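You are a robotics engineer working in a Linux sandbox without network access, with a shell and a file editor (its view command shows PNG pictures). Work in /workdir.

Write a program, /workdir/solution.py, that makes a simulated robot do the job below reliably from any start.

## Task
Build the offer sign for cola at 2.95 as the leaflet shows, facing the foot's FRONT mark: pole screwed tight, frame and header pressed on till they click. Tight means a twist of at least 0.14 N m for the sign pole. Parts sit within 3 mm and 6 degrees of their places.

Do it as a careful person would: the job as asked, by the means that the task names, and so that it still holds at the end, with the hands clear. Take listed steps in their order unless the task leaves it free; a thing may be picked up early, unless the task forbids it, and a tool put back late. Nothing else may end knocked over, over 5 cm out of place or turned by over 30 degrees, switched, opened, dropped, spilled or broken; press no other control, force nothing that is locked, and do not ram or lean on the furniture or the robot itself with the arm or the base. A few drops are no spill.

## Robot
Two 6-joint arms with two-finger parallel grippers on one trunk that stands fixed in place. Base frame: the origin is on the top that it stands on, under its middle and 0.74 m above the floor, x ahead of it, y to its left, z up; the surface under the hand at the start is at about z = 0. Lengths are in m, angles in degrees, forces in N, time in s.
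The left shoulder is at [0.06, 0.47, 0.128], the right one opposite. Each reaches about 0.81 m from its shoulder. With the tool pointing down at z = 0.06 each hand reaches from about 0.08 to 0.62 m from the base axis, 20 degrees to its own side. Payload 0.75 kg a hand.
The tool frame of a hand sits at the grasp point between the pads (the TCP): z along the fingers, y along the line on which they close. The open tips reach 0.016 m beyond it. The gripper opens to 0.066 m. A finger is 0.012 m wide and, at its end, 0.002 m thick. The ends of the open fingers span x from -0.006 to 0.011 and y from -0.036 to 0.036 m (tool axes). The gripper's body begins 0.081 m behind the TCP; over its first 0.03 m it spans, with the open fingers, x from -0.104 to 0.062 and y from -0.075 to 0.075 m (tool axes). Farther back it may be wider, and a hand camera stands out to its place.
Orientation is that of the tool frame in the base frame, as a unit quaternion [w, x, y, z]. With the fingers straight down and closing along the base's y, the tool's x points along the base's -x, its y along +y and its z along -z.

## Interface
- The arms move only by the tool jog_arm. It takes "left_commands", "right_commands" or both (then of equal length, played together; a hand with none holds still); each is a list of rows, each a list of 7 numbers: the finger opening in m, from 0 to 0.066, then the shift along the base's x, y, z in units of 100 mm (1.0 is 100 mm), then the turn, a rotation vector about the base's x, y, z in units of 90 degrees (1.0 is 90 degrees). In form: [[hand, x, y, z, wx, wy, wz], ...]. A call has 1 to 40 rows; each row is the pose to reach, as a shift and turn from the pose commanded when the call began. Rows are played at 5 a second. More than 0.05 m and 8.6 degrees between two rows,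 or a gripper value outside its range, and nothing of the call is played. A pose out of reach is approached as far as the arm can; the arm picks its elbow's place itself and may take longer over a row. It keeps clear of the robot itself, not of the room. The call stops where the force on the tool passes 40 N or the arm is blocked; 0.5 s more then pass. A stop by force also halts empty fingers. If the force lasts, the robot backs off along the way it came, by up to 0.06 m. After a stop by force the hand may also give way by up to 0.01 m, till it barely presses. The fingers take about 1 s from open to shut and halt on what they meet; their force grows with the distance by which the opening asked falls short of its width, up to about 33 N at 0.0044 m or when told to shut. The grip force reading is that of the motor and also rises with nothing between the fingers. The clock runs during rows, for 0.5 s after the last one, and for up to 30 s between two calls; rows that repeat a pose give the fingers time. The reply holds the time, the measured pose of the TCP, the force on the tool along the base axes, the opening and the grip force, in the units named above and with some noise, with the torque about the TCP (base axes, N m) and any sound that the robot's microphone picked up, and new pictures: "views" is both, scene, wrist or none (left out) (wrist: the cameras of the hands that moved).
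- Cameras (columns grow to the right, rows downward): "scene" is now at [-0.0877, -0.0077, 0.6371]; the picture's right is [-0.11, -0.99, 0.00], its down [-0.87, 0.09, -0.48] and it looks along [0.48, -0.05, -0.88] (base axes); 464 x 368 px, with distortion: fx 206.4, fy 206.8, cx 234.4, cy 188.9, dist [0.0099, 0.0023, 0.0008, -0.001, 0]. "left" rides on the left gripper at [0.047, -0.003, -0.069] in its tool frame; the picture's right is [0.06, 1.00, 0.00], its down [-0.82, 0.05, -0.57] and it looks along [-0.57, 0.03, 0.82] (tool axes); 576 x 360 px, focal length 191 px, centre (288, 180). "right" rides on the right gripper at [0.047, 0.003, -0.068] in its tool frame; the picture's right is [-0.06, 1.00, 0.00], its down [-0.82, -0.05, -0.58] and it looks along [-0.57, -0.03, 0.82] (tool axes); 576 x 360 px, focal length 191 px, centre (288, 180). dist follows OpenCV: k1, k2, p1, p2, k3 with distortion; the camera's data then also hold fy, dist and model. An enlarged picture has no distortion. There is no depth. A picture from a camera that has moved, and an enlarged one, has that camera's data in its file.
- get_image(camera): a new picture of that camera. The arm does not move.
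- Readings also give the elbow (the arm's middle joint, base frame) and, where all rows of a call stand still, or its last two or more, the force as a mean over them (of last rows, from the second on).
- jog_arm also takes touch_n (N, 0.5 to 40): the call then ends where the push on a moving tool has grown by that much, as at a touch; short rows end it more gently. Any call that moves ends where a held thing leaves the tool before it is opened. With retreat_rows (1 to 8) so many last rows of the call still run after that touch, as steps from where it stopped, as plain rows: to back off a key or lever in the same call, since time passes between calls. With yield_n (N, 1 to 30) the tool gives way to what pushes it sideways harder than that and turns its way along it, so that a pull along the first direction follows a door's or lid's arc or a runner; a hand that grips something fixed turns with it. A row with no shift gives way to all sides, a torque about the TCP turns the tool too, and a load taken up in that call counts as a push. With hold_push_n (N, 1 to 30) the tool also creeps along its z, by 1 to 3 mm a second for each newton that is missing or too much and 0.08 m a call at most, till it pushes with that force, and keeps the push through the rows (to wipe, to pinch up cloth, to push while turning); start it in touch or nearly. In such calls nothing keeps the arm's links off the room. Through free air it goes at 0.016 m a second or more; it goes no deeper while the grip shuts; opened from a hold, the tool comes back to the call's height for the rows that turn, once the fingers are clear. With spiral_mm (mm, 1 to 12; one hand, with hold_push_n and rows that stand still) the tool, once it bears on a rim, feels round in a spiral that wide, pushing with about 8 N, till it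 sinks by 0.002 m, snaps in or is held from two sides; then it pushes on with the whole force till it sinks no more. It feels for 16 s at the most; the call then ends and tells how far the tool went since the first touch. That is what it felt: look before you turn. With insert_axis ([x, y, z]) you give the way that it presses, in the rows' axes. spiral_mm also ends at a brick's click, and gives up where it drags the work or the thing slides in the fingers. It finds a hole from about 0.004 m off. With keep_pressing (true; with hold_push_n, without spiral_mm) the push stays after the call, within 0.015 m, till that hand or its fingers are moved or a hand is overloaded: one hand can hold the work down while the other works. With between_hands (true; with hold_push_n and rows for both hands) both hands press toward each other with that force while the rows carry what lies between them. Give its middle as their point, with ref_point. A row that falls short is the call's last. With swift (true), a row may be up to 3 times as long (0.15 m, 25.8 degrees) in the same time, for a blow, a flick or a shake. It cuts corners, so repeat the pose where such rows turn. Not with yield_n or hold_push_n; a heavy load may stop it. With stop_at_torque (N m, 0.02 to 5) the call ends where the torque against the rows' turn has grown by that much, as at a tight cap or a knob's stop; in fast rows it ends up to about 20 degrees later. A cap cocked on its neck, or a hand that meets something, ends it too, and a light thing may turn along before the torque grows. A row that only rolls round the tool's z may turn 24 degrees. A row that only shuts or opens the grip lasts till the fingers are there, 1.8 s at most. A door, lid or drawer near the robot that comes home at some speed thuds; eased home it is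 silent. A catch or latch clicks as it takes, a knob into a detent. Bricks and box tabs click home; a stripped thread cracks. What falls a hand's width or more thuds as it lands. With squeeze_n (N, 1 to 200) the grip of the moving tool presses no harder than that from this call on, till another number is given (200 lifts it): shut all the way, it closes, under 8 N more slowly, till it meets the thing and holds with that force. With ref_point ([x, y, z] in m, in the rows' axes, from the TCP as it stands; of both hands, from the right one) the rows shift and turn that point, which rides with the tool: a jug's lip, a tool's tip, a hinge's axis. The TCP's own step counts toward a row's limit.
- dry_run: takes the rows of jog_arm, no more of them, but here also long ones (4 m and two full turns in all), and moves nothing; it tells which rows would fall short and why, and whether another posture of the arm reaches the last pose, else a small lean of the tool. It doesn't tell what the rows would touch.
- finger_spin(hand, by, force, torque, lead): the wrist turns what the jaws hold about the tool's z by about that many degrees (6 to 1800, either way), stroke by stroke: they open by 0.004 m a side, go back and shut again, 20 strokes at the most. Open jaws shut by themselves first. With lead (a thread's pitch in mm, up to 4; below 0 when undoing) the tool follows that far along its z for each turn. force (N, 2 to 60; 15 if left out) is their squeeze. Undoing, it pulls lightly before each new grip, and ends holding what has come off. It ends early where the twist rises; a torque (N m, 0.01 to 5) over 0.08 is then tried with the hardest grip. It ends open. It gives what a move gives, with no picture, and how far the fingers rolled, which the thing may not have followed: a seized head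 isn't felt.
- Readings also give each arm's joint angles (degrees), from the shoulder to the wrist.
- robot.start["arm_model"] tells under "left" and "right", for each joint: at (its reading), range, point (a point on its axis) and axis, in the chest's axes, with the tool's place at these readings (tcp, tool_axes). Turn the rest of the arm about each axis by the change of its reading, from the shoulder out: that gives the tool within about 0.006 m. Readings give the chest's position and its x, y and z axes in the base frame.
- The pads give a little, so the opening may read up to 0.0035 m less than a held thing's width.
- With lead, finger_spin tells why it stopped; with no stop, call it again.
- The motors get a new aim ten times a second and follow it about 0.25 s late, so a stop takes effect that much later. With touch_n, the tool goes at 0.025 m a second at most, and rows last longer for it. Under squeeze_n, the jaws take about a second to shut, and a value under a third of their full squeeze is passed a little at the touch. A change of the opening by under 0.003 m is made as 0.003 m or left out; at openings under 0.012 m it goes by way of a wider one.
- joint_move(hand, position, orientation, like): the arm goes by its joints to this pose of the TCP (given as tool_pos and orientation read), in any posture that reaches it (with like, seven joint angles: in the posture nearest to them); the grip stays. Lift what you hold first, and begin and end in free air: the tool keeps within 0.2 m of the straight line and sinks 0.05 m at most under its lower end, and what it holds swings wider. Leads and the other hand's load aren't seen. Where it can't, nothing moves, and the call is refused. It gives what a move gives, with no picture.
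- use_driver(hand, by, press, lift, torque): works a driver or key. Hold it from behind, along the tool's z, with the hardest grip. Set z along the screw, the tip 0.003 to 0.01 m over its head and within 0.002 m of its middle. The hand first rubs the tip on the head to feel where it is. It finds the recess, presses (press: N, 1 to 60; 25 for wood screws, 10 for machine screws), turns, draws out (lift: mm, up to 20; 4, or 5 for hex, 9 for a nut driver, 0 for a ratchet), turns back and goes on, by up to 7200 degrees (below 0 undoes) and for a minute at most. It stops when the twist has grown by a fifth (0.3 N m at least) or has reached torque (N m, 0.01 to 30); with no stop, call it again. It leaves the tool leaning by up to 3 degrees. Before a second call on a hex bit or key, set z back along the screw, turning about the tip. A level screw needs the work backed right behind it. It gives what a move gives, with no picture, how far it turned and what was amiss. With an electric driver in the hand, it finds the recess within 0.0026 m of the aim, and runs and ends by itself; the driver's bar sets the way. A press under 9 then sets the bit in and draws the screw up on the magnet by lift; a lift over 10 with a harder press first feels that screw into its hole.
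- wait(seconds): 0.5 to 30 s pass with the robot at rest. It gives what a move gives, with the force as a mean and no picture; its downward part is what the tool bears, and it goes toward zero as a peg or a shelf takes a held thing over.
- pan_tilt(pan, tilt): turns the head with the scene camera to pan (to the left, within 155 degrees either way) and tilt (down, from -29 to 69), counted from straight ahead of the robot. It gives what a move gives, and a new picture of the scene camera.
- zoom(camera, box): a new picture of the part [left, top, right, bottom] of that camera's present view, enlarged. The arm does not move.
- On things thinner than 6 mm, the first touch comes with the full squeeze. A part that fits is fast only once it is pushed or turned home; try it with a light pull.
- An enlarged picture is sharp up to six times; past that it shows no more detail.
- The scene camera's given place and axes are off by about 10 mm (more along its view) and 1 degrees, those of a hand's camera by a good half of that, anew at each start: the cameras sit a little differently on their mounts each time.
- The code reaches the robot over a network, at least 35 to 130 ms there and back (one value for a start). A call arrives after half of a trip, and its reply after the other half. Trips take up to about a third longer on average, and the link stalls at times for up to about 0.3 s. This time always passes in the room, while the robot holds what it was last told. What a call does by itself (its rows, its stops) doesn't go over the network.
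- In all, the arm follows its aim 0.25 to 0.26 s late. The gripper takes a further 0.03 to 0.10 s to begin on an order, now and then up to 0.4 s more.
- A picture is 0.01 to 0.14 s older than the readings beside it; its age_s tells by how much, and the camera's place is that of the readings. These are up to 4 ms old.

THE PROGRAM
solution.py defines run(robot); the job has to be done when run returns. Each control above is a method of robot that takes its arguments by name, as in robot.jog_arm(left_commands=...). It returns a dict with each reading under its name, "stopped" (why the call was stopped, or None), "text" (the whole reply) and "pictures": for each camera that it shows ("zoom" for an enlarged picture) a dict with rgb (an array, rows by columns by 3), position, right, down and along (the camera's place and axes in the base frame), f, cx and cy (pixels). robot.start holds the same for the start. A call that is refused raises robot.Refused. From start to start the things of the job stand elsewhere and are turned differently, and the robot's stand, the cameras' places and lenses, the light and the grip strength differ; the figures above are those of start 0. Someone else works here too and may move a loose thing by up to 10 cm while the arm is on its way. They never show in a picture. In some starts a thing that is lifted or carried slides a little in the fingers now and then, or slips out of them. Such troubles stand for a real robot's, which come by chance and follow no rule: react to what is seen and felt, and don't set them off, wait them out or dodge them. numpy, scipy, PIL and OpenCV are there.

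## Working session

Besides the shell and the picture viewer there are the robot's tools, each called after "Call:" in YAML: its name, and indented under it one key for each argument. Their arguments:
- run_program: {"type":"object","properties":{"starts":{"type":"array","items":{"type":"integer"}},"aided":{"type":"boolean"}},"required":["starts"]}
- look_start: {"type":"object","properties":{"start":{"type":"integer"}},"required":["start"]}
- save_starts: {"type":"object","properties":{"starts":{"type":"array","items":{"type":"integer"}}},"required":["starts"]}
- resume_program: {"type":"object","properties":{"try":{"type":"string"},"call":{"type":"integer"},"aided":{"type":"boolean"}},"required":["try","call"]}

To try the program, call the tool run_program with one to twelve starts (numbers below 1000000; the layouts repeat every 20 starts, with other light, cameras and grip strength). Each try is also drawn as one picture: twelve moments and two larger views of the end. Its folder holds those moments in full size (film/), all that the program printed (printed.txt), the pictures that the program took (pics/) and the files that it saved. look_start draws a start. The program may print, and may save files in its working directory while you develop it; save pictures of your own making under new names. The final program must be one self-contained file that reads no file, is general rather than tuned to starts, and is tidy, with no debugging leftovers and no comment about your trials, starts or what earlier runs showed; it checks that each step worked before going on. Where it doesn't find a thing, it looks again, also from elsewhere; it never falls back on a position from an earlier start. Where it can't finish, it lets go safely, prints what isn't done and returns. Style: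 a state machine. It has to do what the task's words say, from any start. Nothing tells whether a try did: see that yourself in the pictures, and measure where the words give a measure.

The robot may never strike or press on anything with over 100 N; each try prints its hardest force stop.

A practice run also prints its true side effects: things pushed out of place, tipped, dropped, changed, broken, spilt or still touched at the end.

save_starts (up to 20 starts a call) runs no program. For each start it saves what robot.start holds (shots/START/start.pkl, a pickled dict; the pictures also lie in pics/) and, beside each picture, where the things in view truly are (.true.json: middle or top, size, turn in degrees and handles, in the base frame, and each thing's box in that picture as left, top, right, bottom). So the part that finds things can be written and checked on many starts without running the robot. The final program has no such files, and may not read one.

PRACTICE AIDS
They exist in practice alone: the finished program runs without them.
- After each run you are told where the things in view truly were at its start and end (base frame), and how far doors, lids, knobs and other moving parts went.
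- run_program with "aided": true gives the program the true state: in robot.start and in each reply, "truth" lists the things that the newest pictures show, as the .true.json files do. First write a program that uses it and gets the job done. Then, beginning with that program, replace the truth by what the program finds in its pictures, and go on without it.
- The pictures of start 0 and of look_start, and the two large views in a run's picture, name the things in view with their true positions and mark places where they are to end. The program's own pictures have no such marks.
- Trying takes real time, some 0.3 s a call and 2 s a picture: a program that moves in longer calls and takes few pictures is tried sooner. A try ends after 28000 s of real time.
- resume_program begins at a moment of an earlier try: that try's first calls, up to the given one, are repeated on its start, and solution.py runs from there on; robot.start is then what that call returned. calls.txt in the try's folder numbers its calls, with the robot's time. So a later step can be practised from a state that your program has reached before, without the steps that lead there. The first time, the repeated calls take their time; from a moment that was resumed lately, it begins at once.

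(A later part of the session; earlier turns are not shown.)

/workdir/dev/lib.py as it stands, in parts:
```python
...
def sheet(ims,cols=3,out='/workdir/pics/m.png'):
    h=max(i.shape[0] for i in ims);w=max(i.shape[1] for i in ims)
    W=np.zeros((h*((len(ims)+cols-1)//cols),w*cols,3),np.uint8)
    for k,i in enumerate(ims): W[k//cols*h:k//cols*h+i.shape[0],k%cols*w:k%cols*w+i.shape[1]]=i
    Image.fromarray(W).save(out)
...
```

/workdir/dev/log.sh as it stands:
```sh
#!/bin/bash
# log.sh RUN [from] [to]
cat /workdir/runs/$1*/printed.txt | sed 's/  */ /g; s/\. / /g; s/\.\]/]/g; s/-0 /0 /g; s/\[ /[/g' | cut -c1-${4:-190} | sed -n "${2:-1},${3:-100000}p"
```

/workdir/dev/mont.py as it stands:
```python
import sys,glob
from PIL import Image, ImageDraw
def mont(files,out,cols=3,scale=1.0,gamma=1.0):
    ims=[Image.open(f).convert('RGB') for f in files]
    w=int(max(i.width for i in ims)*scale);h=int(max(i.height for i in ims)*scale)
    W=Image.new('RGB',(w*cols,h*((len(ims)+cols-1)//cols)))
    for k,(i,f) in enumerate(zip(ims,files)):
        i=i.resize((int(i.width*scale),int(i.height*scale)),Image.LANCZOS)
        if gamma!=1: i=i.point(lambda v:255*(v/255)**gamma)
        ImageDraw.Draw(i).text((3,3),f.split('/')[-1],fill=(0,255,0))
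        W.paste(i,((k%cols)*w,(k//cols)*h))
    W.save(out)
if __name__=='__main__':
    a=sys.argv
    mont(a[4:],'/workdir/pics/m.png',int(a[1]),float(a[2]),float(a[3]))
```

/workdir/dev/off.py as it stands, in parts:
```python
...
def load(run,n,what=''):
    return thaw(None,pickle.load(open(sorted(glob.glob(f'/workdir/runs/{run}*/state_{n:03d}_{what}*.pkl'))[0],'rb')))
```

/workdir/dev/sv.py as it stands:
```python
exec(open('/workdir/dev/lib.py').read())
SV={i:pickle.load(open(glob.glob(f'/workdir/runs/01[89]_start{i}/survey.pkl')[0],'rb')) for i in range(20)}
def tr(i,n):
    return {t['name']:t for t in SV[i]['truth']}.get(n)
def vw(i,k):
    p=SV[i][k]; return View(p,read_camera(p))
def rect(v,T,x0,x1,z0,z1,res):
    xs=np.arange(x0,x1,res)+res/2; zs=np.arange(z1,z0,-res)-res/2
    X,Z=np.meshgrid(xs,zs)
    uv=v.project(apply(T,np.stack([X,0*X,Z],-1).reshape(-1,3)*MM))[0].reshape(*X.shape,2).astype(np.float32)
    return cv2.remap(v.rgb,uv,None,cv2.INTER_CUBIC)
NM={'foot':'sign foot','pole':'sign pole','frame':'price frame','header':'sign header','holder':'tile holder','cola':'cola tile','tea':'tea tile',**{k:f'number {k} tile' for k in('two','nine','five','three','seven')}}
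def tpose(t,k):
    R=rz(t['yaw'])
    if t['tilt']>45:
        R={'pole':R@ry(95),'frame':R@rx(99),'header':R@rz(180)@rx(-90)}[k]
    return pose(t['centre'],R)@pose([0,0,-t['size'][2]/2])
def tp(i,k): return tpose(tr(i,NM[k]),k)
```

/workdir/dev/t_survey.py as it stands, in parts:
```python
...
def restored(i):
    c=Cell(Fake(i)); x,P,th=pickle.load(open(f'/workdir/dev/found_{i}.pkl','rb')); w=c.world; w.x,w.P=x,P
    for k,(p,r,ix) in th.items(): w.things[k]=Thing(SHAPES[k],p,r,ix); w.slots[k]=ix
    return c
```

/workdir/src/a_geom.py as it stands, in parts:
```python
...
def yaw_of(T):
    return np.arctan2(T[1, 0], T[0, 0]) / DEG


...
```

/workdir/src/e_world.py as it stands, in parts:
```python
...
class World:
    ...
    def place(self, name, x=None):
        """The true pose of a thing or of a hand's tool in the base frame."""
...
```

View /workdir/pics/m.png

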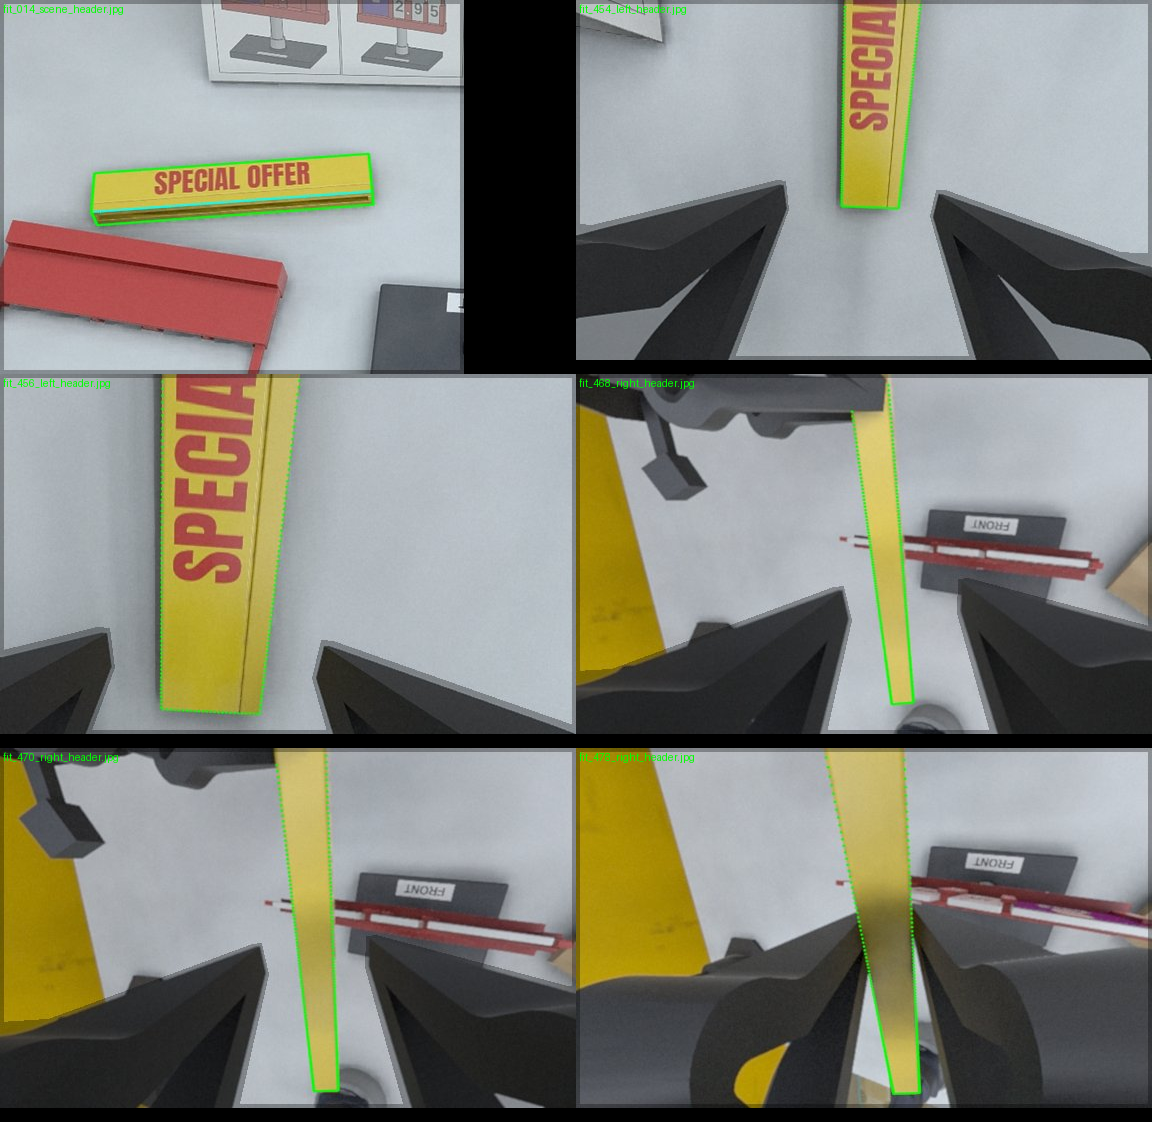

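```bash
cd /workdir/runs/023_start0 && python3 ../../dev/mont.py 1 1 1 fit_465_left_header.jpg fit_486_left_header.jpg fit_527_left_header.jpg fit_525_right_header.jpg; cd /workdir; python3 - <<'E'
import json,glob
for s in range(20):
    f=glob.glob(f'shots/{s}/pics/*scene.true.json')
    d=json.load(open(f[0]))
    d=d if isinstance(d,list) else d.get('things',d)
    print(s,[(t['name'].split()[-1],{k:v for k,v in t.items() if k in('turn','turn_deg','size')}) for t in d if 'header' in t['name'] or 'foot' in t['name']])
E
```

```text
0 [('foot', {'size': [0.16, 0.1, 0.031]}), ('header', {'size': [0.212, 0.016, 0.038]})]
1 [('foot', {'size': [0.16, 0.1, 0.031]}), ('header', {'size': [0.212, 0.016, 0.038]})]
2 [('foot', {'size': [0.16, 0.1, 0.031]}), ('header', {'size': [0.212, 0.016, 0.038]})]
3 [('foot', {'size': [0.16, 0.1, 0.031]}), ('header', {'size': [0.212, 0.016, 0.038]})]
4 [('foot', {'size': [0.16, 0.1, 0.031]}), ('header', {'size': [0.212, 0.016, 0.038]})]
5 [('foot', {'size': [0.16, 0.1, 0.031]}), ('header', {'size': [0.212, 0.016, 0.038]})]
6 [('foot', {'size': [0.16, 0.1, 0.031]}), ('header', {'size': [0.212, 0.016, 0.038]})]
7 [('foot', {'size': [0.16, 0.1, 0.031]}), ('header', {'size': [0.212, 0.016, 0.038]})]
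8 [('foot', {'size': [0.16, 0.1, 0.031]}), ('header', {'size': [0.212, 0.016, 0.038]})]
9 [('foot', {'size': [0.16, 0.1, 0.031]}), ('header', {'size': [0.212, 0.016, 0.038]})]
10 [('foot', {'size': [0.16, 0.1, 0.031]}), ('header', {'size': [0.212, 0.016, 0.038]})]
11 [('foot', {'size': [0.16, 0.1, 0.031]}), ('header', {'size': [0.212, 0.016, 0.038]})]
12 [('foot', {'size': [0.16, 0.1, 0.031]}), ('header', {'size': [0.212, 0.016, 0.038]})]
13 [('foot', {'size': [0.16, 0.1, 0.031]}), ('header', {'size': [0.212, 0.016, 0.038]})]
14 [('foot', {'size': [0.16, 0.1, 0.031]}), ('header', {'size': [0.212, 0.016, 0.038]})]
15 [('foot', {'size': [0.16, 0.1, 0.031]}), ('header', {'size': [0.212, 0.016, 0.038]})]
16 [('foot', {'size': [0.16, 0.1, 0.031]}), ('header', {'size': [0.212, 0.016, 0.038]})]
17 [('foot', {'size': [0.16, 0.1, 0.031]}), ('header', {'size': [0.212, 0.016, 0.038]})]
18 [('foot', {'size': [0.16, 0.1, 0.031]}), ('header', {'size': [0.212, 0.016, 0.038]})]
19 [('foot', {'size': [0.16, 0.1, 0.031]}), ('header', {'size': [0.212, 0.016, 0.038]})]
```

View /workdir/pics/m.png

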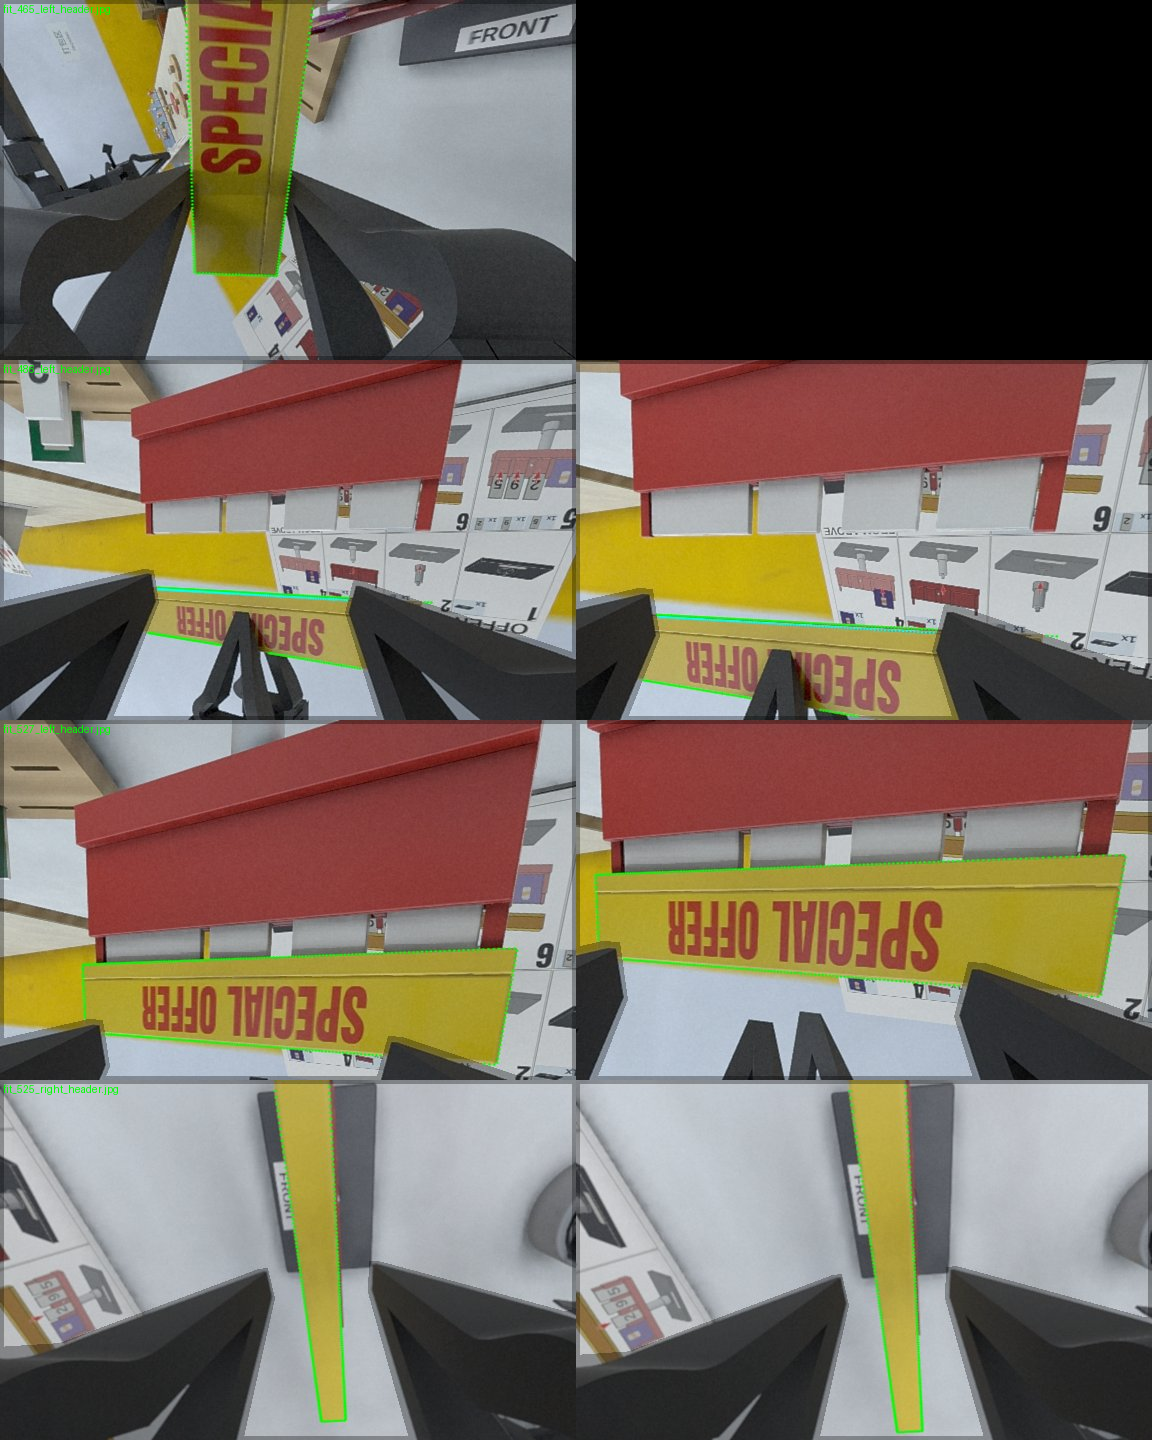

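```bash
cd /workdir; python3 - <<'E'
import json,glob,pickle,numpy as np
for s in range(20):
    f=glob.glob(f'shots/{s}/pics/*scene.true.json')
    d=json.load(open(f[0]))
    d=d if isinstance(d,list) else d.get('things',d)
    h=[t for t in d if 'header' in t['name']][0]
    print(s,{k:v for k,v in h.items() if k not in('name','size')})
E
ls runs/018_start1 | head -30; python3 dev/mont.py 4 0.7 1 $(for s in 0 1 2 3 4 5 6 7 8 9; do ls runs/018_start$s/fit_*scene_header.jpg 2>/dev/null| head -1; done; for s in 10 11 12 13 14 15 16 17 18 19; do ls runs/019_start$s/fit_*scene_header.jpg 2>/dev/null | head -1; done)
```

```text
0 {'centre': [0.423, 0.104, 0.008], 'yaw': 91.0, 'tilt': 90, 'foot_top_z': [0.0, 0.016], 'box': [161, 144, 217, 159]}
1 {'centre': [0.369, 0.277, 0.019], 'yaw': -84.0, 'tilt': 0, 'foot_top_z': [0.0, 0.038], 'box': [156, 153, 211, 163]}
2 {'centre': [0.368, 0.247, 0.019], 'yaw': -97.0, 'tilt': 0, 'foot_top_z': [0.0, 0.038], 'box': [130, 167, 188, 180]}
3 {'centre': [0.407, 0.133, 0.008], 'yaw': -100.0, 'tilt': 90, 'foot_top_z': [0.0, 0.016], 'box': [166, 139, 226, 159]}
4 {'centre': [0.384, 0.297, 0.019], 'yaw': -73.0, 'tilt': 0, 'foot_top_z': [0.0, 0.038], 'box': [153, 154, 209, 170]}
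5 {'centre': [0.374, 0.347, 0.019], 'yaw': -74.0, 'tilt': 0, 'foot_top_z': [0.0, 0.038], 'box': [149, 174, 209, 186]}
6 {'centre': [0.481, 0.058, 0.008], 'yaw': 73.0, 'tilt': 90, 'foot_top_z': [0.0, 0.016], 'box': [182, 118, 235, 137]}
7 {'centre': [0.418, 0.182, 0.008], 'yaw': -67.0, 'tilt': 90, 'foot_top_z': [0.0, 0.016], 'box': [146, 178, 209, 204]}
8 {'centre': [0.446, 0.075, 0.008], 'yaw': 68.0, 'tilt': 90, 'foot_top_z': [0.0, 0.016], 'box': [173, 159, 222, 176]}
9 {'centre': [0.362, 0.243, 0.019], 'yaw': -87.0, 'tilt': 0, 'foot_top_z': [0.0, 0.038], 'box': [180, 157, 233, 175]}
10 {'centre': [0.21, 0.282, 0.019], 'yaw': -85.0, 'tilt': 0, 'foot_top_z': [0.0, 0.038], 'box': [98, 160, 174, 176]}
11 {'centre': [0.424, 0.214, 0.019], 'yaw': -83.0, 'tilt': 0, 'foot_top_z': [0.0, 0.038], 'box': [159, 157, 216, 170]}
12 {'centre': [0.339, 0.235, 0.019], 'yaw': -92.0, 'tilt': 0, 'foot_top_z': [0.0, 0.038], 'box': [156, 120, 218, 138]}
13 {'centre': [0.34, 0.227, 0.019], 'yaw': -114.0, 'tilt': 0, 'foot_top_z': [0.0, 0.038], 'box': [147, 126, 205, 158]}
14 {'centre': [0.358, 0.271, 0.019], 'yaw': -84.0, 'tilt': 0, 'foot_top_z': [0.0, 0.038], 'box': [185, 150, 234, 165]}
15 {'centre': [0.363, 0.298, 0.008], 'yaw': 70.0, 'tilt': 90, 'foot_top_z': [0.0, 0.016], 'box': [139, 127, 200, 163]}
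16 {'centre': [0.399, 0.277, 0.008], 'yaw': 82.0, 'tilt': 90, 'foot_top_z': [0.0, 0.016], 'box': [144, 146, 197, 162]}
17 {'centre': [0.399, 0.081, 0.019], 'yaw': -80.0, 'tilt': 0, 'foot_top_z': [0.0, 0.038], 'box': [158, 177, 225, 202]}
18 {'centre': [0.293, 0.189, 0.019], 'yaw': -86.0, 'tilt': 0, 'foot_top_z': [0.0, 0.038], 'box': [203, 127, 259, 150]}
19 {'centre': [0.374, 0.184, 0.008], 'yaw': 87.0, 'tilt': 90, 'foot_top_z': [0.0, 0.016], 'box': [175, 140, 232, 157]}
calls.txt
film
film.png
pics
printed.txt
solution.py
survey.pklTraceback (most recent call last):
  File "/workdir/dev/mont.py", line 15, in <module>
    mont(a[4:],'/workdir/pics/m.png',int(a[1]),float(a[2]),float(a[3]))
    ~~~~^^^^^^^^^^^^^^^^^^^^^^^^^^^^^^^^^^^^^^^^^^^^^^^^^^^^^^^^^^^^^^^
  File "/workdir/dev/mont.py", line 5, in mont
    w=int(max(i.width for i in ims)*scale);h=int(max(i.height for i in ims)*scale)
          ~~~^^^^^^^^^^^^^^^^^^^^^^
ValueError: max() iterable argument is empty
```

```bash
cd /workdir; export OMP_NUM_THREADS=1 OPENBLAS_NUM_THREADS=1; cat dev/t_survey.py | head -60; cat dev/lib.py; cat dev/off.py; python3 - <<'E'
import pickle,numpy as np
for s in (0,3,6,7,8,15,16,19):
    try:
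        d=pickle.load(open(f'dev/found_{s}.pkl','rb'))
        print(s,type(d), list(d)[:10] if isinstance(d,dict) else len(d))
    except Exception as e: print(s,e)
E
```

```text
exec(open('/workdir/dev/sv.py').read())
class Fake:
    def __init__(s,i):
        s.d=SV[i]; st=pickle.load(open(f'/workdir/shots/{i}/start.pkl','rb')); s.start={**st,**s.d['readings'],'pictures':st['pictures']}; s.n=0
    def zoom(s,camera,box):
        s.n+=1
        L=s.start['pictures']['scene']; f=L['f']*464/(box[2]-box[0]); cx=(L['cx']-box[0])*f/L['f']; cy=(L['cy']-box[1])*f/L['f']
        U,V=np.meshgrid(np.arange(464)+.5,np.arange(368)+.5); x,y=(U-cx)/f,(V-cy)/f
        out=np.zeros((368,464,3),np.uint8)
        for p in sorted((s.d[k] for k in('raw','area','far','foot','pole','frame','header','holder') if k in s.d),key=lambda p:p['f']):
            if p['f']>1.6*f: continue
            uv=np.float32(np.dstack([x*p['f']+p['cx']-.5,y*p['f']+p['cy']-.5])); ok=(uv>=0).all(2)&(uv[...,0]<463)&(uv[...,1]<367)
            if ok.mean()>.6 or p is s.d['raw']: out[ok]=cv2.remap(p['rgb'],uv,None,cv2.INTER_CUBIC,borderMode=cv2.BORDER_REPLICATE)[ok]
        return dict(pictures=dict(zoom={**L,'rgb':out,'f':f,'cx':cx,'cy':cy}))
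    def pan_tilt(s,**k): raise Trouble('pan')
_ev=evidence; EV=[]
def evidence(view,name,fit):
    e=_ev(view,name,fit); EV.append((e,fit.quality,fit.T)); return e
if __name__=='__main__':
  for i in map(int,sys.argv[1:]):
    c=Cell(Fake(i)); s=Survey(c); t0=time.time(); print('== start',i)
    for n in('leaflet','foot','holder','frame','header','tiles','pole'):
        EV.clear(); t1=time.time()
        try: s.find(n) or (_ for _ in ()).throw(Trouble())
        except Trouble as e: print('  ',n,'FAILED',[round(e[0],2) for e in EV]); continue
        if n=='tiles': print('   tiles',[(k,*(c.world.relative(k)[:2,3]*1e3).round().astype(int).tolist()) for k in('cola','two','nine','five')]); continue
        if n=='leaflet':
            t=tr(i,n); T=pose([*t['centre'][:2],0],rz(t['yaw']))@at(0,-96.5) if t else np.eye(4)
        else: T=tp(i,n)
        E=c.world.place(n); e=offset(E,T)*SHOW
        if n=='pole': e[3:]=np.cross(T[:3,2],E[:3,2])/DEG; e[3]+=0 if T[:3,2]@E[:3,2]>0 else 180
        other=[x[0] for x in EV if (np.abs(offset(x[2],E)[3:]).max()>20*DEG if n!='pole' else x[2][:3,2]@E[:3,2]<.9)]
        print('  ',n,e.round(0),'best %.2f q %.2f next %.2f'%(*max([x[:2] for x in EV],default=(0,0)),max(other,default=0)),'n',len(EV),'%.1fs'%(time.time()-t1))
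    pickle.dump((c.world.x,c.world.P,{k:(t.parent,t.reference,t.index) for k,t in c.world.things.items()}),open(f'/workdir/dev/found_{i}.pkl','wb'))
def restored(i):
    c=Cell(Fake(i)); x,P,th=pickle.load(open(f'/workdir/dev/found_{i}.pkl','rb')); w=c.world; w.x,w.P=x,P
    for k,(p,r,ix) in th.items(): w.things[k]=Thing(SHAPES[k],p,r,ix); w.slots[k]=ix
    return c
import glob,pickle,sys,time
for f in sorted(glob.glob('/workdir/src/[a-y]_*.py')): exec(compile(open(f).read(),f,'exec'))
from PIL import Image
np.set_printoptions(precision=3,suppress=True,linewidth=200)
def q2R(q): return Rotation.from_quat([*q[1:],q[0]]).as_matrix()
def sheet(ims,cols=3,out='/workdir/pics/m.png'):
    h=max(i.shape[0] for i in ims);w=max(i.shape[1] for i in ims)
    W=np.zeros((h*((len(ims)+cols-1)//cols),w*cols,3),np.uint8)
    for k,i in enumerate(ims): W[k//cols*h:k//cols*h+i.shape[0],k%cols*w:k%cols*w+i.shape[1]]=i
    Image.fromarray(W).save(out)
def gam(im,g=0.6): return (255*(im/255.)**g).astype(np.uint8)
SHOW = np.array([1e3] * 3 + [1 / DEG] * 3)
SH=SHAPES
def loadfit(run,n,name=''):
    cam,name,vs,bl,E,cov,T=pickle.load(open(glob.glob(f'/workdir/runs/{run}*/fit_{n:03d}*{name}.pkl')[0],'rb'))
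    V=[]
    for rgb,f,c,Tc,mask in vs:
        v=View(dict(rgb=rgb,f=f,cx=c[0]+.5,cy=c[1]+.5),Tc,[(SH[k],U) for k,U in bl if k in SH]);v.mask=mask;V.append(v)
    return V,bl,E,cov,T
def draw(view,items,scale=1,box=None,g=.7):
    im=cv2.resize(gam(view.rgb,g),None,fx=scale,fy=scale,interpolation=cv2.INTER_CUBIC)
    for shape,T in items:
        pts,uv,depth,n,l,kind=view.outline(shape,T,MM)
        for (u,v),k in zip((uv+.5)*scale-.5,kind): cv2.circle(im,(int(u*16),int(v*16)),14,[(0,255,255),(0,0,255),(0,255,0),(255,0,255)][k],-1,cv2.LINE_AA,4)
    return im if box is None else im[box[1]*scale:box[3]*scale,box[0]*scale:box[2]*scale]
"""offline access to saved states"""
exec(open('/workdir/dev/lib.py').read())
_d=open('/workdir/dev/dbg.py').read(); OFFSET=[0]
exec(_d[_d.index('def thaw'):_d.index('def _wrap')])
def load(run,n,what=''):
    return thaw(None,pickle.load(open(sorted(glob.glob(f'/workdir/runs/{run}*/state_{n:03d}_{what}*.pkl'))[0],'rb')))
0 <class 'tuple'> 3
3 <class 'tuple'> 3
6 <class 'tuple'> 3
7 <class 'tuple'> 3
8 <class 'tuple'> 3
15 <class 'tuple'> 3
16 <class 'tuple'> 3
19 <class 'tuple'> 3
```

```bash
cd /workdir; export OMP_NUM_THREADS=1 OPENBLAS_NUM_THREADS=1; python3 - <<'E'
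__name__='x'
exec(open('dev/t_survey.py').read())
ims=[]
for s in range(20):
    c=restored(s); T=c.world.place('header'); t=tr(s,'header')
    print(s,'truth yaw',t['yaw'],'tilt',t['tilt'],'found yaw %.0f'%yaw_of(T),'front',-T[:3,1].round(1),'up',T[:3,2].round(1))
    p=SV[s].get('header'); 
    if p is not None: 
        im=cv2.resize(p['rgb'],(280,222),interpolation=cv2.INTER_AREA); cv2.putText(im,f"{s} {t['yaw']}",(3,15),0,.5,(0,0,255),1); ims.append(im)
sheet(ims,5)
E
```

```text
Traceback (most recent call last):
  File "<stdin>", line 6, in <module>
TypeError: 'NoneType' object is not subscriptable
```

View /workdir/pics/m.png

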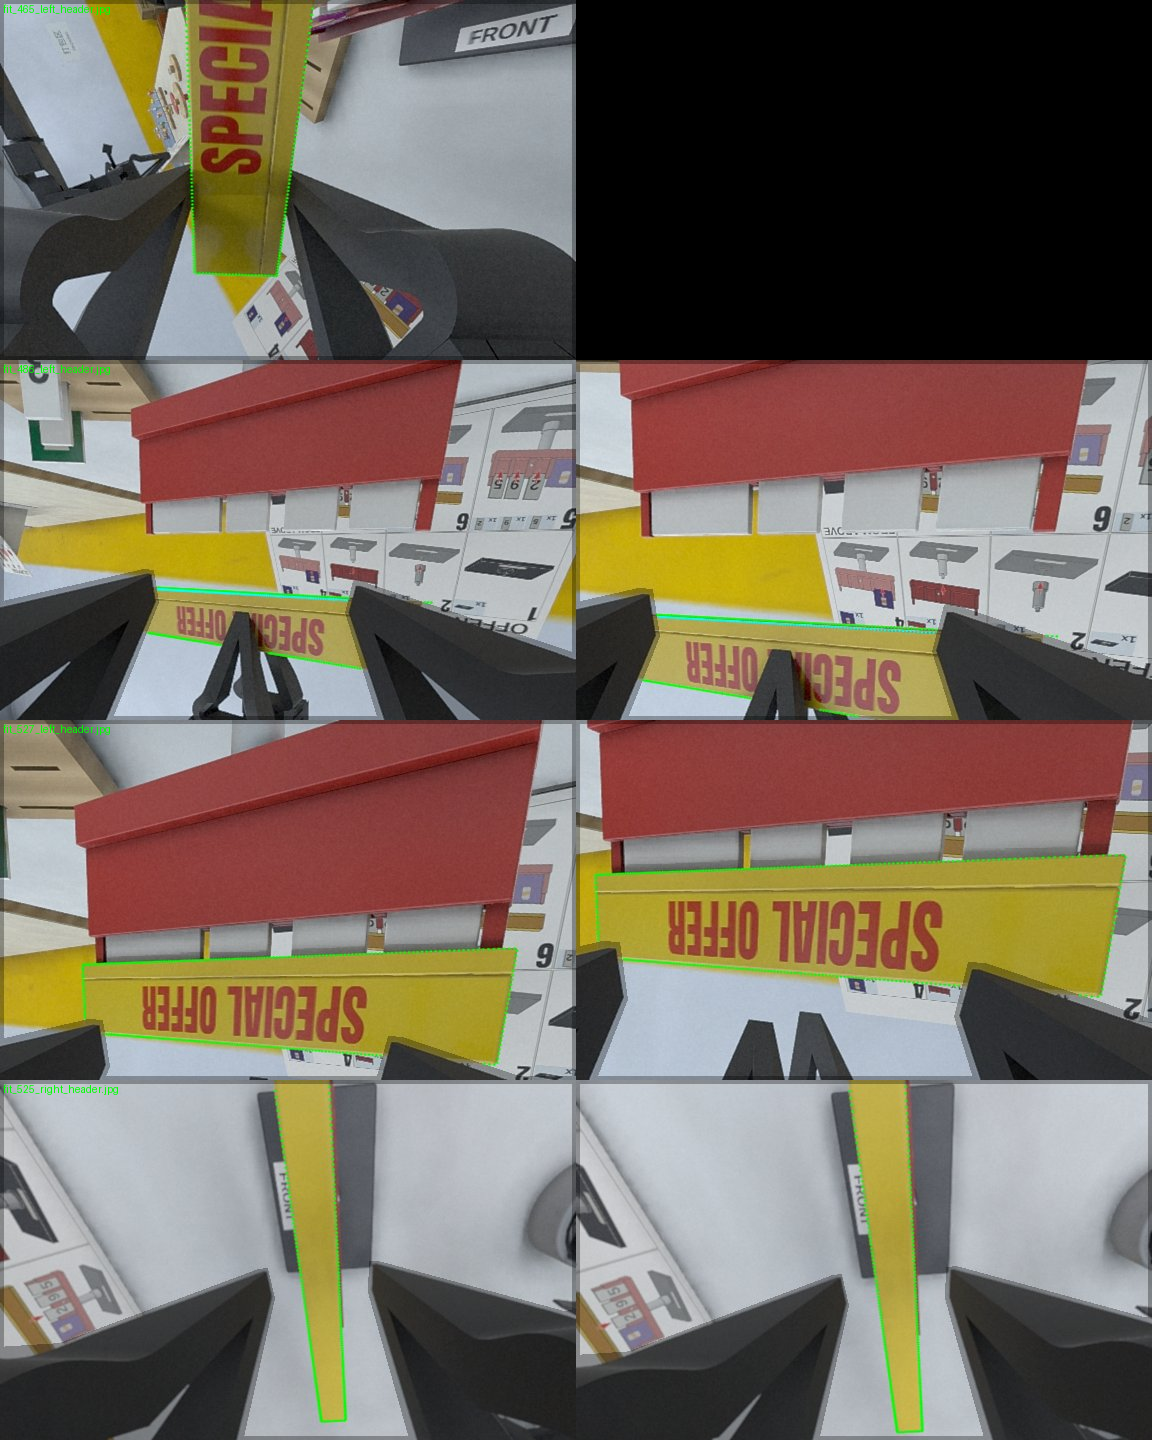

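```bash
cd /workdir; export OMP_NUM_THREADS=1 OPENBLAS_NUM_THREADS=1; cat dev/sv.py; python3 - <<'E'
__name__='x'
exec(open('dev/t_survey.py').read())
import json
ims=[]
for s in range(20):
    c=restored(s); T=c.world.place('header')
    d=json.load(open(glob.glob(f'shots/{s}/pics/*scene.true.json')[0])); d=d if isinstance(d,list) else d.get('things',d)
    t=[t for t in d if 'header' in t['name']][0]
    print(s,'truth yaw',t['yaw'],'tilt',t['tilt'],'found yaw %.0f'%yaw_of(T),'front',-T[:3,1].round(1),'up',T[:3,2].round(1))
    p=SV[s].get('header'); 
    if p is not None: 
        im=cv2.resize(p['rgb'],(280,222),interpolation=cv2.INTER_AREA); cv2.putText(im,f"{s} {t['yaw']}",(3,15),0,.5,(0,0,255),1); ims.append(im)
sheet(ims,5)
E
```

```text
exec(open('/workdir/dev/lib.py').read())
SV={i:pickle.load(open(glob.glob(f'/workdir/runs/01[89]_start{i}/survey.pkl')[0],'rb')) for i in range(20)}
def tr(i,n):
    return {t['name']:t for t in SV[i]['truth']}.get(n)
def vw(i,k):
    p=SV[i][k]; return View(p,read_camera(p))
def rect(v,T,x0,x1,z0,z1,res):
    xs=np.arange(x0,x1,res)+res/2; zs=np.arange(z1,z0,-res)-res/2
    X,Z=np.meshgrid(xs,zs)
    uv=v.project(apply(T,np.stack([X,0*X,Z],-1).reshape(-1,3)*MM))[0].reshape(*X.shape,2).astype(np.float32)
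    return cv2.remap(v.rgb,uv,None,cv2.INTER_CUBIC)
NM={'foot':'sign foot','pole':'sign pole','frame':'price frame','header':'sign header','holder':'tile holder','cola':'cola tile','tea':'tea tile',**{k:f'number {k} tile' for k in('two','nine','five','three','seven')}}
def tpose(t,k):
    R=rz(t['yaw'])
    if t['tilt']>45:
        R={'pole':R@ry(95),'frame':R@rx(99),'header':R@rz(180)@rx(-90)}[k]
    return pose(t['centre'],R)@pose([0,0,-t['size'][2]/2])
def tp(i,k): return tpose(tr(i,NM[k]),k)
0 truth yaw 91.0 tilt 90 found yaw -90 front [ 0. -0.  1.] up [ 1.  0. -0.]
1 truth yaw -84.0 tilt 0 found yaw -84 front [-1.  -0.1 -0. ] up [-0.  0.  1.]
2 truth yaw -97.0 tilt 0 found yaw -97 front [-1.   0.1 -0. ] up [-0.  0.  1.]
3 truth yaw -100.0 tilt 90 found yaw 80 front [0. 0. 1.] up [-1.   0.2  0. ]
4 truth yaw -73.0 tilt 0 found yaw -72 front [-1.  -0.3 -0. ] up [-0. -0.  1.]
5 truth yaw -74.0 tilt 0 found yaw -74 front [-1.  -0.3 -0. ] up [-0. -0.  1.]
6 truth yaw 73.0 tilt 90 found yaw -107 front [ 0. -0.  1.] up [ 1.  -0.3 -0. ]
7 truth yaw -67.0 tilt 90 found yaw 113 front [0. 0. 1.] up [-0.9 -0.4  0. ]
8 truth yaw 68.0 tilt 90 found yaw -112 front [ 0. -0.  1.] up [ 0.9 -0.4 -0. ]
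9 truth yaw -87.0 tilt 0 found yaw -88 front [-1. -0. -0.] up [-0.  0.  1.]
10 truth yaw -85.0 tilt 0 found yaw -84 front [-1.  -0.1 -0. ] up [-0.  0.  1.]
11 truth yaw -83.0 tilt 0 found yaw -83 front [-1.  -0.1 -0. ] up [-0. -0.  1.]
12 truth yaw -92.0 tilt 0 found yaw -92 front [-1.  0. -0.] up [-0.  0.  1.]
13 truth yaw -114.0 tilt 0 found yaw -114 front [-0.9  0.4 -0. ] up [-0.  0.  1.]
14 truth yaw -84.0 tilt 0 found yaw -84 front [-1.  -0.1 -0. ] up [-0.  0.  1.]
15 truth yaw 70.0 tilt 90 found yaw -110 front [0. 0. 1.] up [ 0.9 -0.3 -0. ]
16 truth yaw 82.0 tilt 90 found yaw -97 front [ 0. -0.  1.] up [ 1.  -0.1 -0. ]
17 truth yaw -80.0 tilt 0 found yaw -80 front [-1.  -0.2 -0. ] up [-0. -0.  1.]
18 truth yaw -86.0 tilt 0 found yaw -87 front [-1.  -0.1 -0. ] up [-0.  0.  1.]
19 truth yaw 87.0 tilt 90 found yaw -93 front [ 0. -0.  1.] up [ 1.  -0.1 -0. ]
```

View /workdir/pics/m.png

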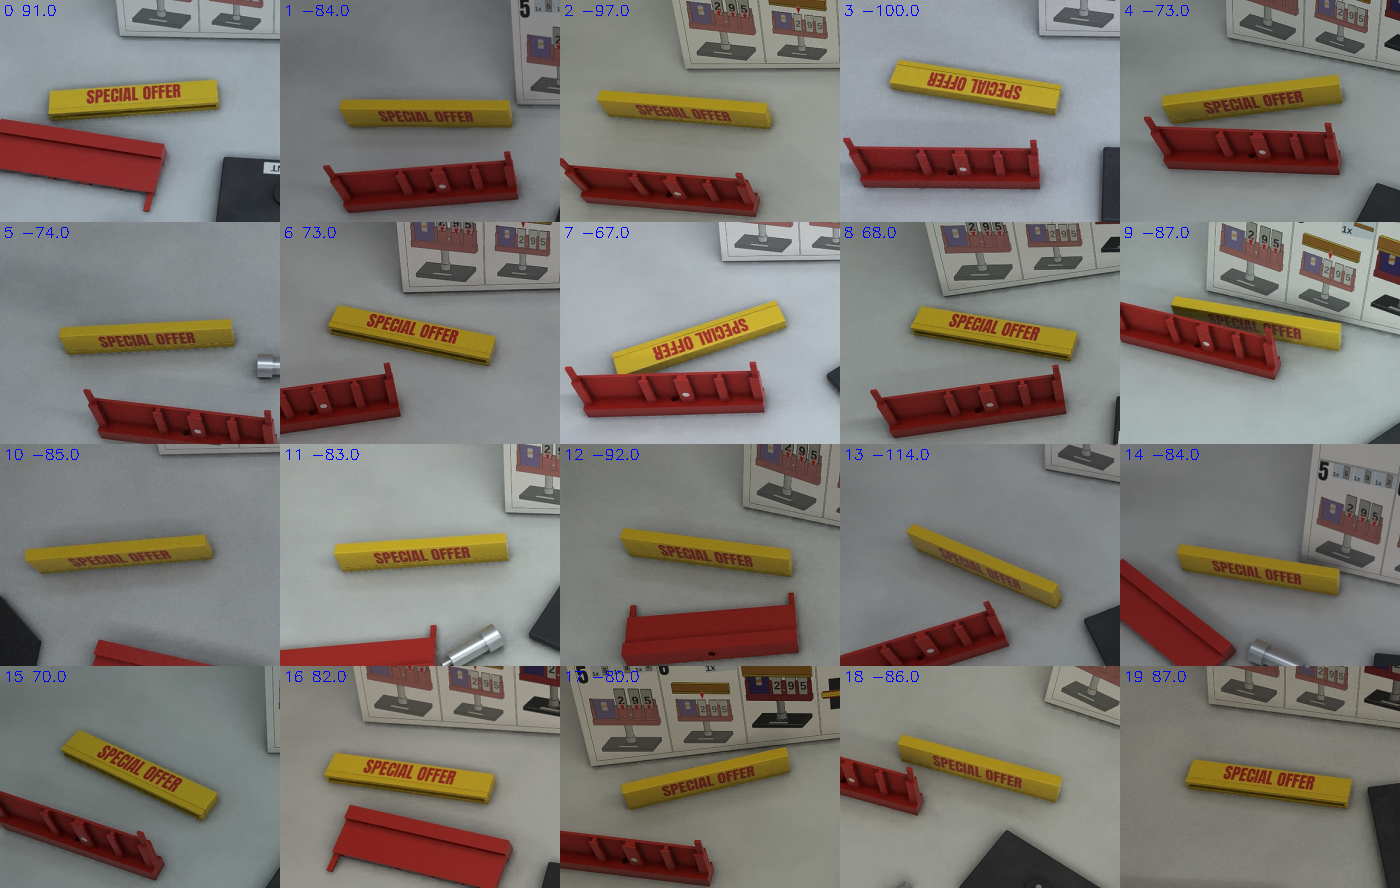

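```bash
cd /workdir/runs/023_start0 && python3 ../../dev/mont.py 2 1.2 1 fit_138_left_frame.jpg fit_158_left_frame.jpg fit_161_right_frame.jpg fit_170_right_frame.jpg fit_179_right_frame.jpg fit_184_right_frame.jpg; cd /workdir; dev/log.sh 023_start0 127 177
```

```text
== mount frame #185 t=347.1 cpu=46 right pad [2.8 0 12 ] z [0.2 0 -1 ] x [-1 0 -0.2] open 44
 #190 right sees foot: q 0.98 off [-0.4 0.8 -0.7 0 0.1 -0.1] chi 0 
 #190 right sees frame: q 0.58 off [0 -0.7 0.1 -0.2 0.1 -0.1] chi 1 
 #192 left sees foot: q 0.89 off [4.7 2.1 1.1 0.2 -0.9 0.4] chi 1 
 #192 left sees frame: q 0.81 off [0.9 1 0.4 -0.1 0.5 0 ] chi 2 
 #192 MISPLACED [-4.1 7.5 45.8 2.2 1.5 2.3] in hand [2.9 0 -2.6 -0.6 0 -0.6]
 #195 arrive right: [-1.5 9.8 -2.6] [-1.2 0.1 0.5] [-0.2 0.2 -0.1 0.1 0.1 -0.1]
 #196 arrive right: [0 0.3 0.4 0.1 0.1 -0.4]
 #198 right sees foot: q 0.98 off [-0.2 -0.1 0.1 0 0 0 ] chi 0 
 #198 right sees frame: q 0.60 off [0 -0.2 -0.1 -0.1 0 -0.1] chi 0 
 #200 left sees foot: q 0.90 off [0 -0.1 0 0 0 0 ] chi 0 
 #200 left sees frame: q 0.75 off [0.1 0.2 -0.1 0.1 0 0.1] chi 0 
 #200 MISPLACED [-1.1 0.5 16.9 0.2 0 -0.4] in hand [2.9 0 -2.5 -0.6 0 -0.5]
 there? False [-1.1 0.5 -0.1 0.2 0 -0.4]
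 #204 arrive right: [-0.5 0.7 -0.7] [0.4 -1.1 1.7] [-0.8 0 0.2] [-0.9 0.2 -1.2 0 0 -0.3]
 #206 right sees foot: q 0.98 off [0 0 0 0 0 0] chi 0 
 #206 right sees frame: q 0.60 off [0 -0.1 0 -0.1 0 -0.1] chi 0 
 #208 left sees foot: q 0.90 off [0 -0.1 0 0 0 0 ] chi 0 
 #208 left sees frame: q 0.76 off [0.1 0.1 0 0.1 0.1 0 ] chi 0 
 #208 MISPLACED [-2 0.9 15.5 0.1 0 -0.4] in hand [3 0 -2.5 -0.7 0.1 -0.5]
 there? False [-2 0.9 -1.5 0.1 0 -0.4]
 #211 arrive right: [1.3 0.3 0.3] [-0.9 -0.6 0.1] [0.6 0.3 0.8 0.2 -0.2 -0.2]
 #213 right sees foot: q 0.98 off [0 0.2 0.2 0 0 0 ] chi 0 
 #213 right sees frame: q 0.60 off [0 -0.1 0 0 -0.1 0 ] chi 0 
 #215 left sees foot: q 0.91 off [0.1 0 0 0 0 0 ] chi 0 
 #215 left sees frame: q 0.76 off [0.1 0.3 0 0.1 0 0 ] chi 0 
 #215 MISPLACED [-0.3 1.1 17.6 0.2 -0.2 -0.1] in hand [2.8 0 -2.5 -0.6 0 -0.4]
 there? False [-0.3 1.1 0.6 0.2 -0.2 -0.1]
 #216 arrive right: [0.4 -0.2 0.3 0.1 0.1 0 ]
 #218 right sees foot: q 0.98 off [-0.2 0.1 -0.3 0 0 0 ] chi 1 
 #218 right sees frame: q 0.60 off [0 -0.2 0.1 -0.1 0 0 ] chi 0 
 #220 left sees foot: q 0.91 off [0 -0.1 0 0 0 0 ] chi 0 
 #220 left sees frame: q 0.74 off [0 0 0.1 0.1 0 0 ] chi 0 
 #220 MISPLACED [-0.6 0.6 17.1 0.1 0.1 0.1] in hand [2.9 0 -2.6 -0.6 0 -0.4]
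 there? True [-0.6 0.6 0.1 0.1 0.1 0.1]
 #221 push -8: off [0.1 0.4 1.6 0.2 -0.4 0.2] F [3.0, 4.5, 15.2]
 #223 right sees foot: q 0.98 off [0.2 0 0.2 0 0 0 ] chi 0 
 #223 right sees frame: q 0.61 off [0 -0.2 0.1 -0.5 0.1 -0.1] chi 0 
 #225 left sees foot: q 0.90 off [0 0 0 0 0 -0] chi 0 
 #225 left sees frame: q 0.79 off [0 0.5 0 0.2 0.1 -0.1] chi 1 
 #225 MISPLACED [-0.2 0.5 1.6 -0.1 0.1 0.1] in hand [2.9 0.1 -2.7 -0.7 0.5 -0.3]
 #227 push -14: off [0.1 0.6 1.4 0.4 -0.3 0.1] F [4.1, 8.6, 17.6]
 #228 push -19: off [0.1 0.5 1.3 0.4 -0.3 0.1] F [6.7, 10.6, 23.3]
 #229 jog_arm t=401.4 stopped=None | heard: snap
 #229 push -24: off [0.5 0.6 0.6 0.6 -0.3 0.1] F [5.0, 10.7, 26.0]
== check frame #232 t=406.5 cpu=54 
 #234 right sees foot: q 0.98 off [-0.2 0.2 0.2 0 0 0 ] chi 0 
 #234 right sees frame: q 0.71 off [-0.2 0 0.3 0 0 0 ] chi 0 
 #236 left sees foot: q 0.90 off [0.1 -0.1 0 0 0 0 ] chi 0 
 #236 left sees frame: q 0.81 off [0 0.1 0.3 -0.1 0.1 0 ] chi 1 
 #236 MISPLACED [0 0.1 0.5 0 0.1 0 ] [0 0.1 0.5 0 0.1 0 ]
```

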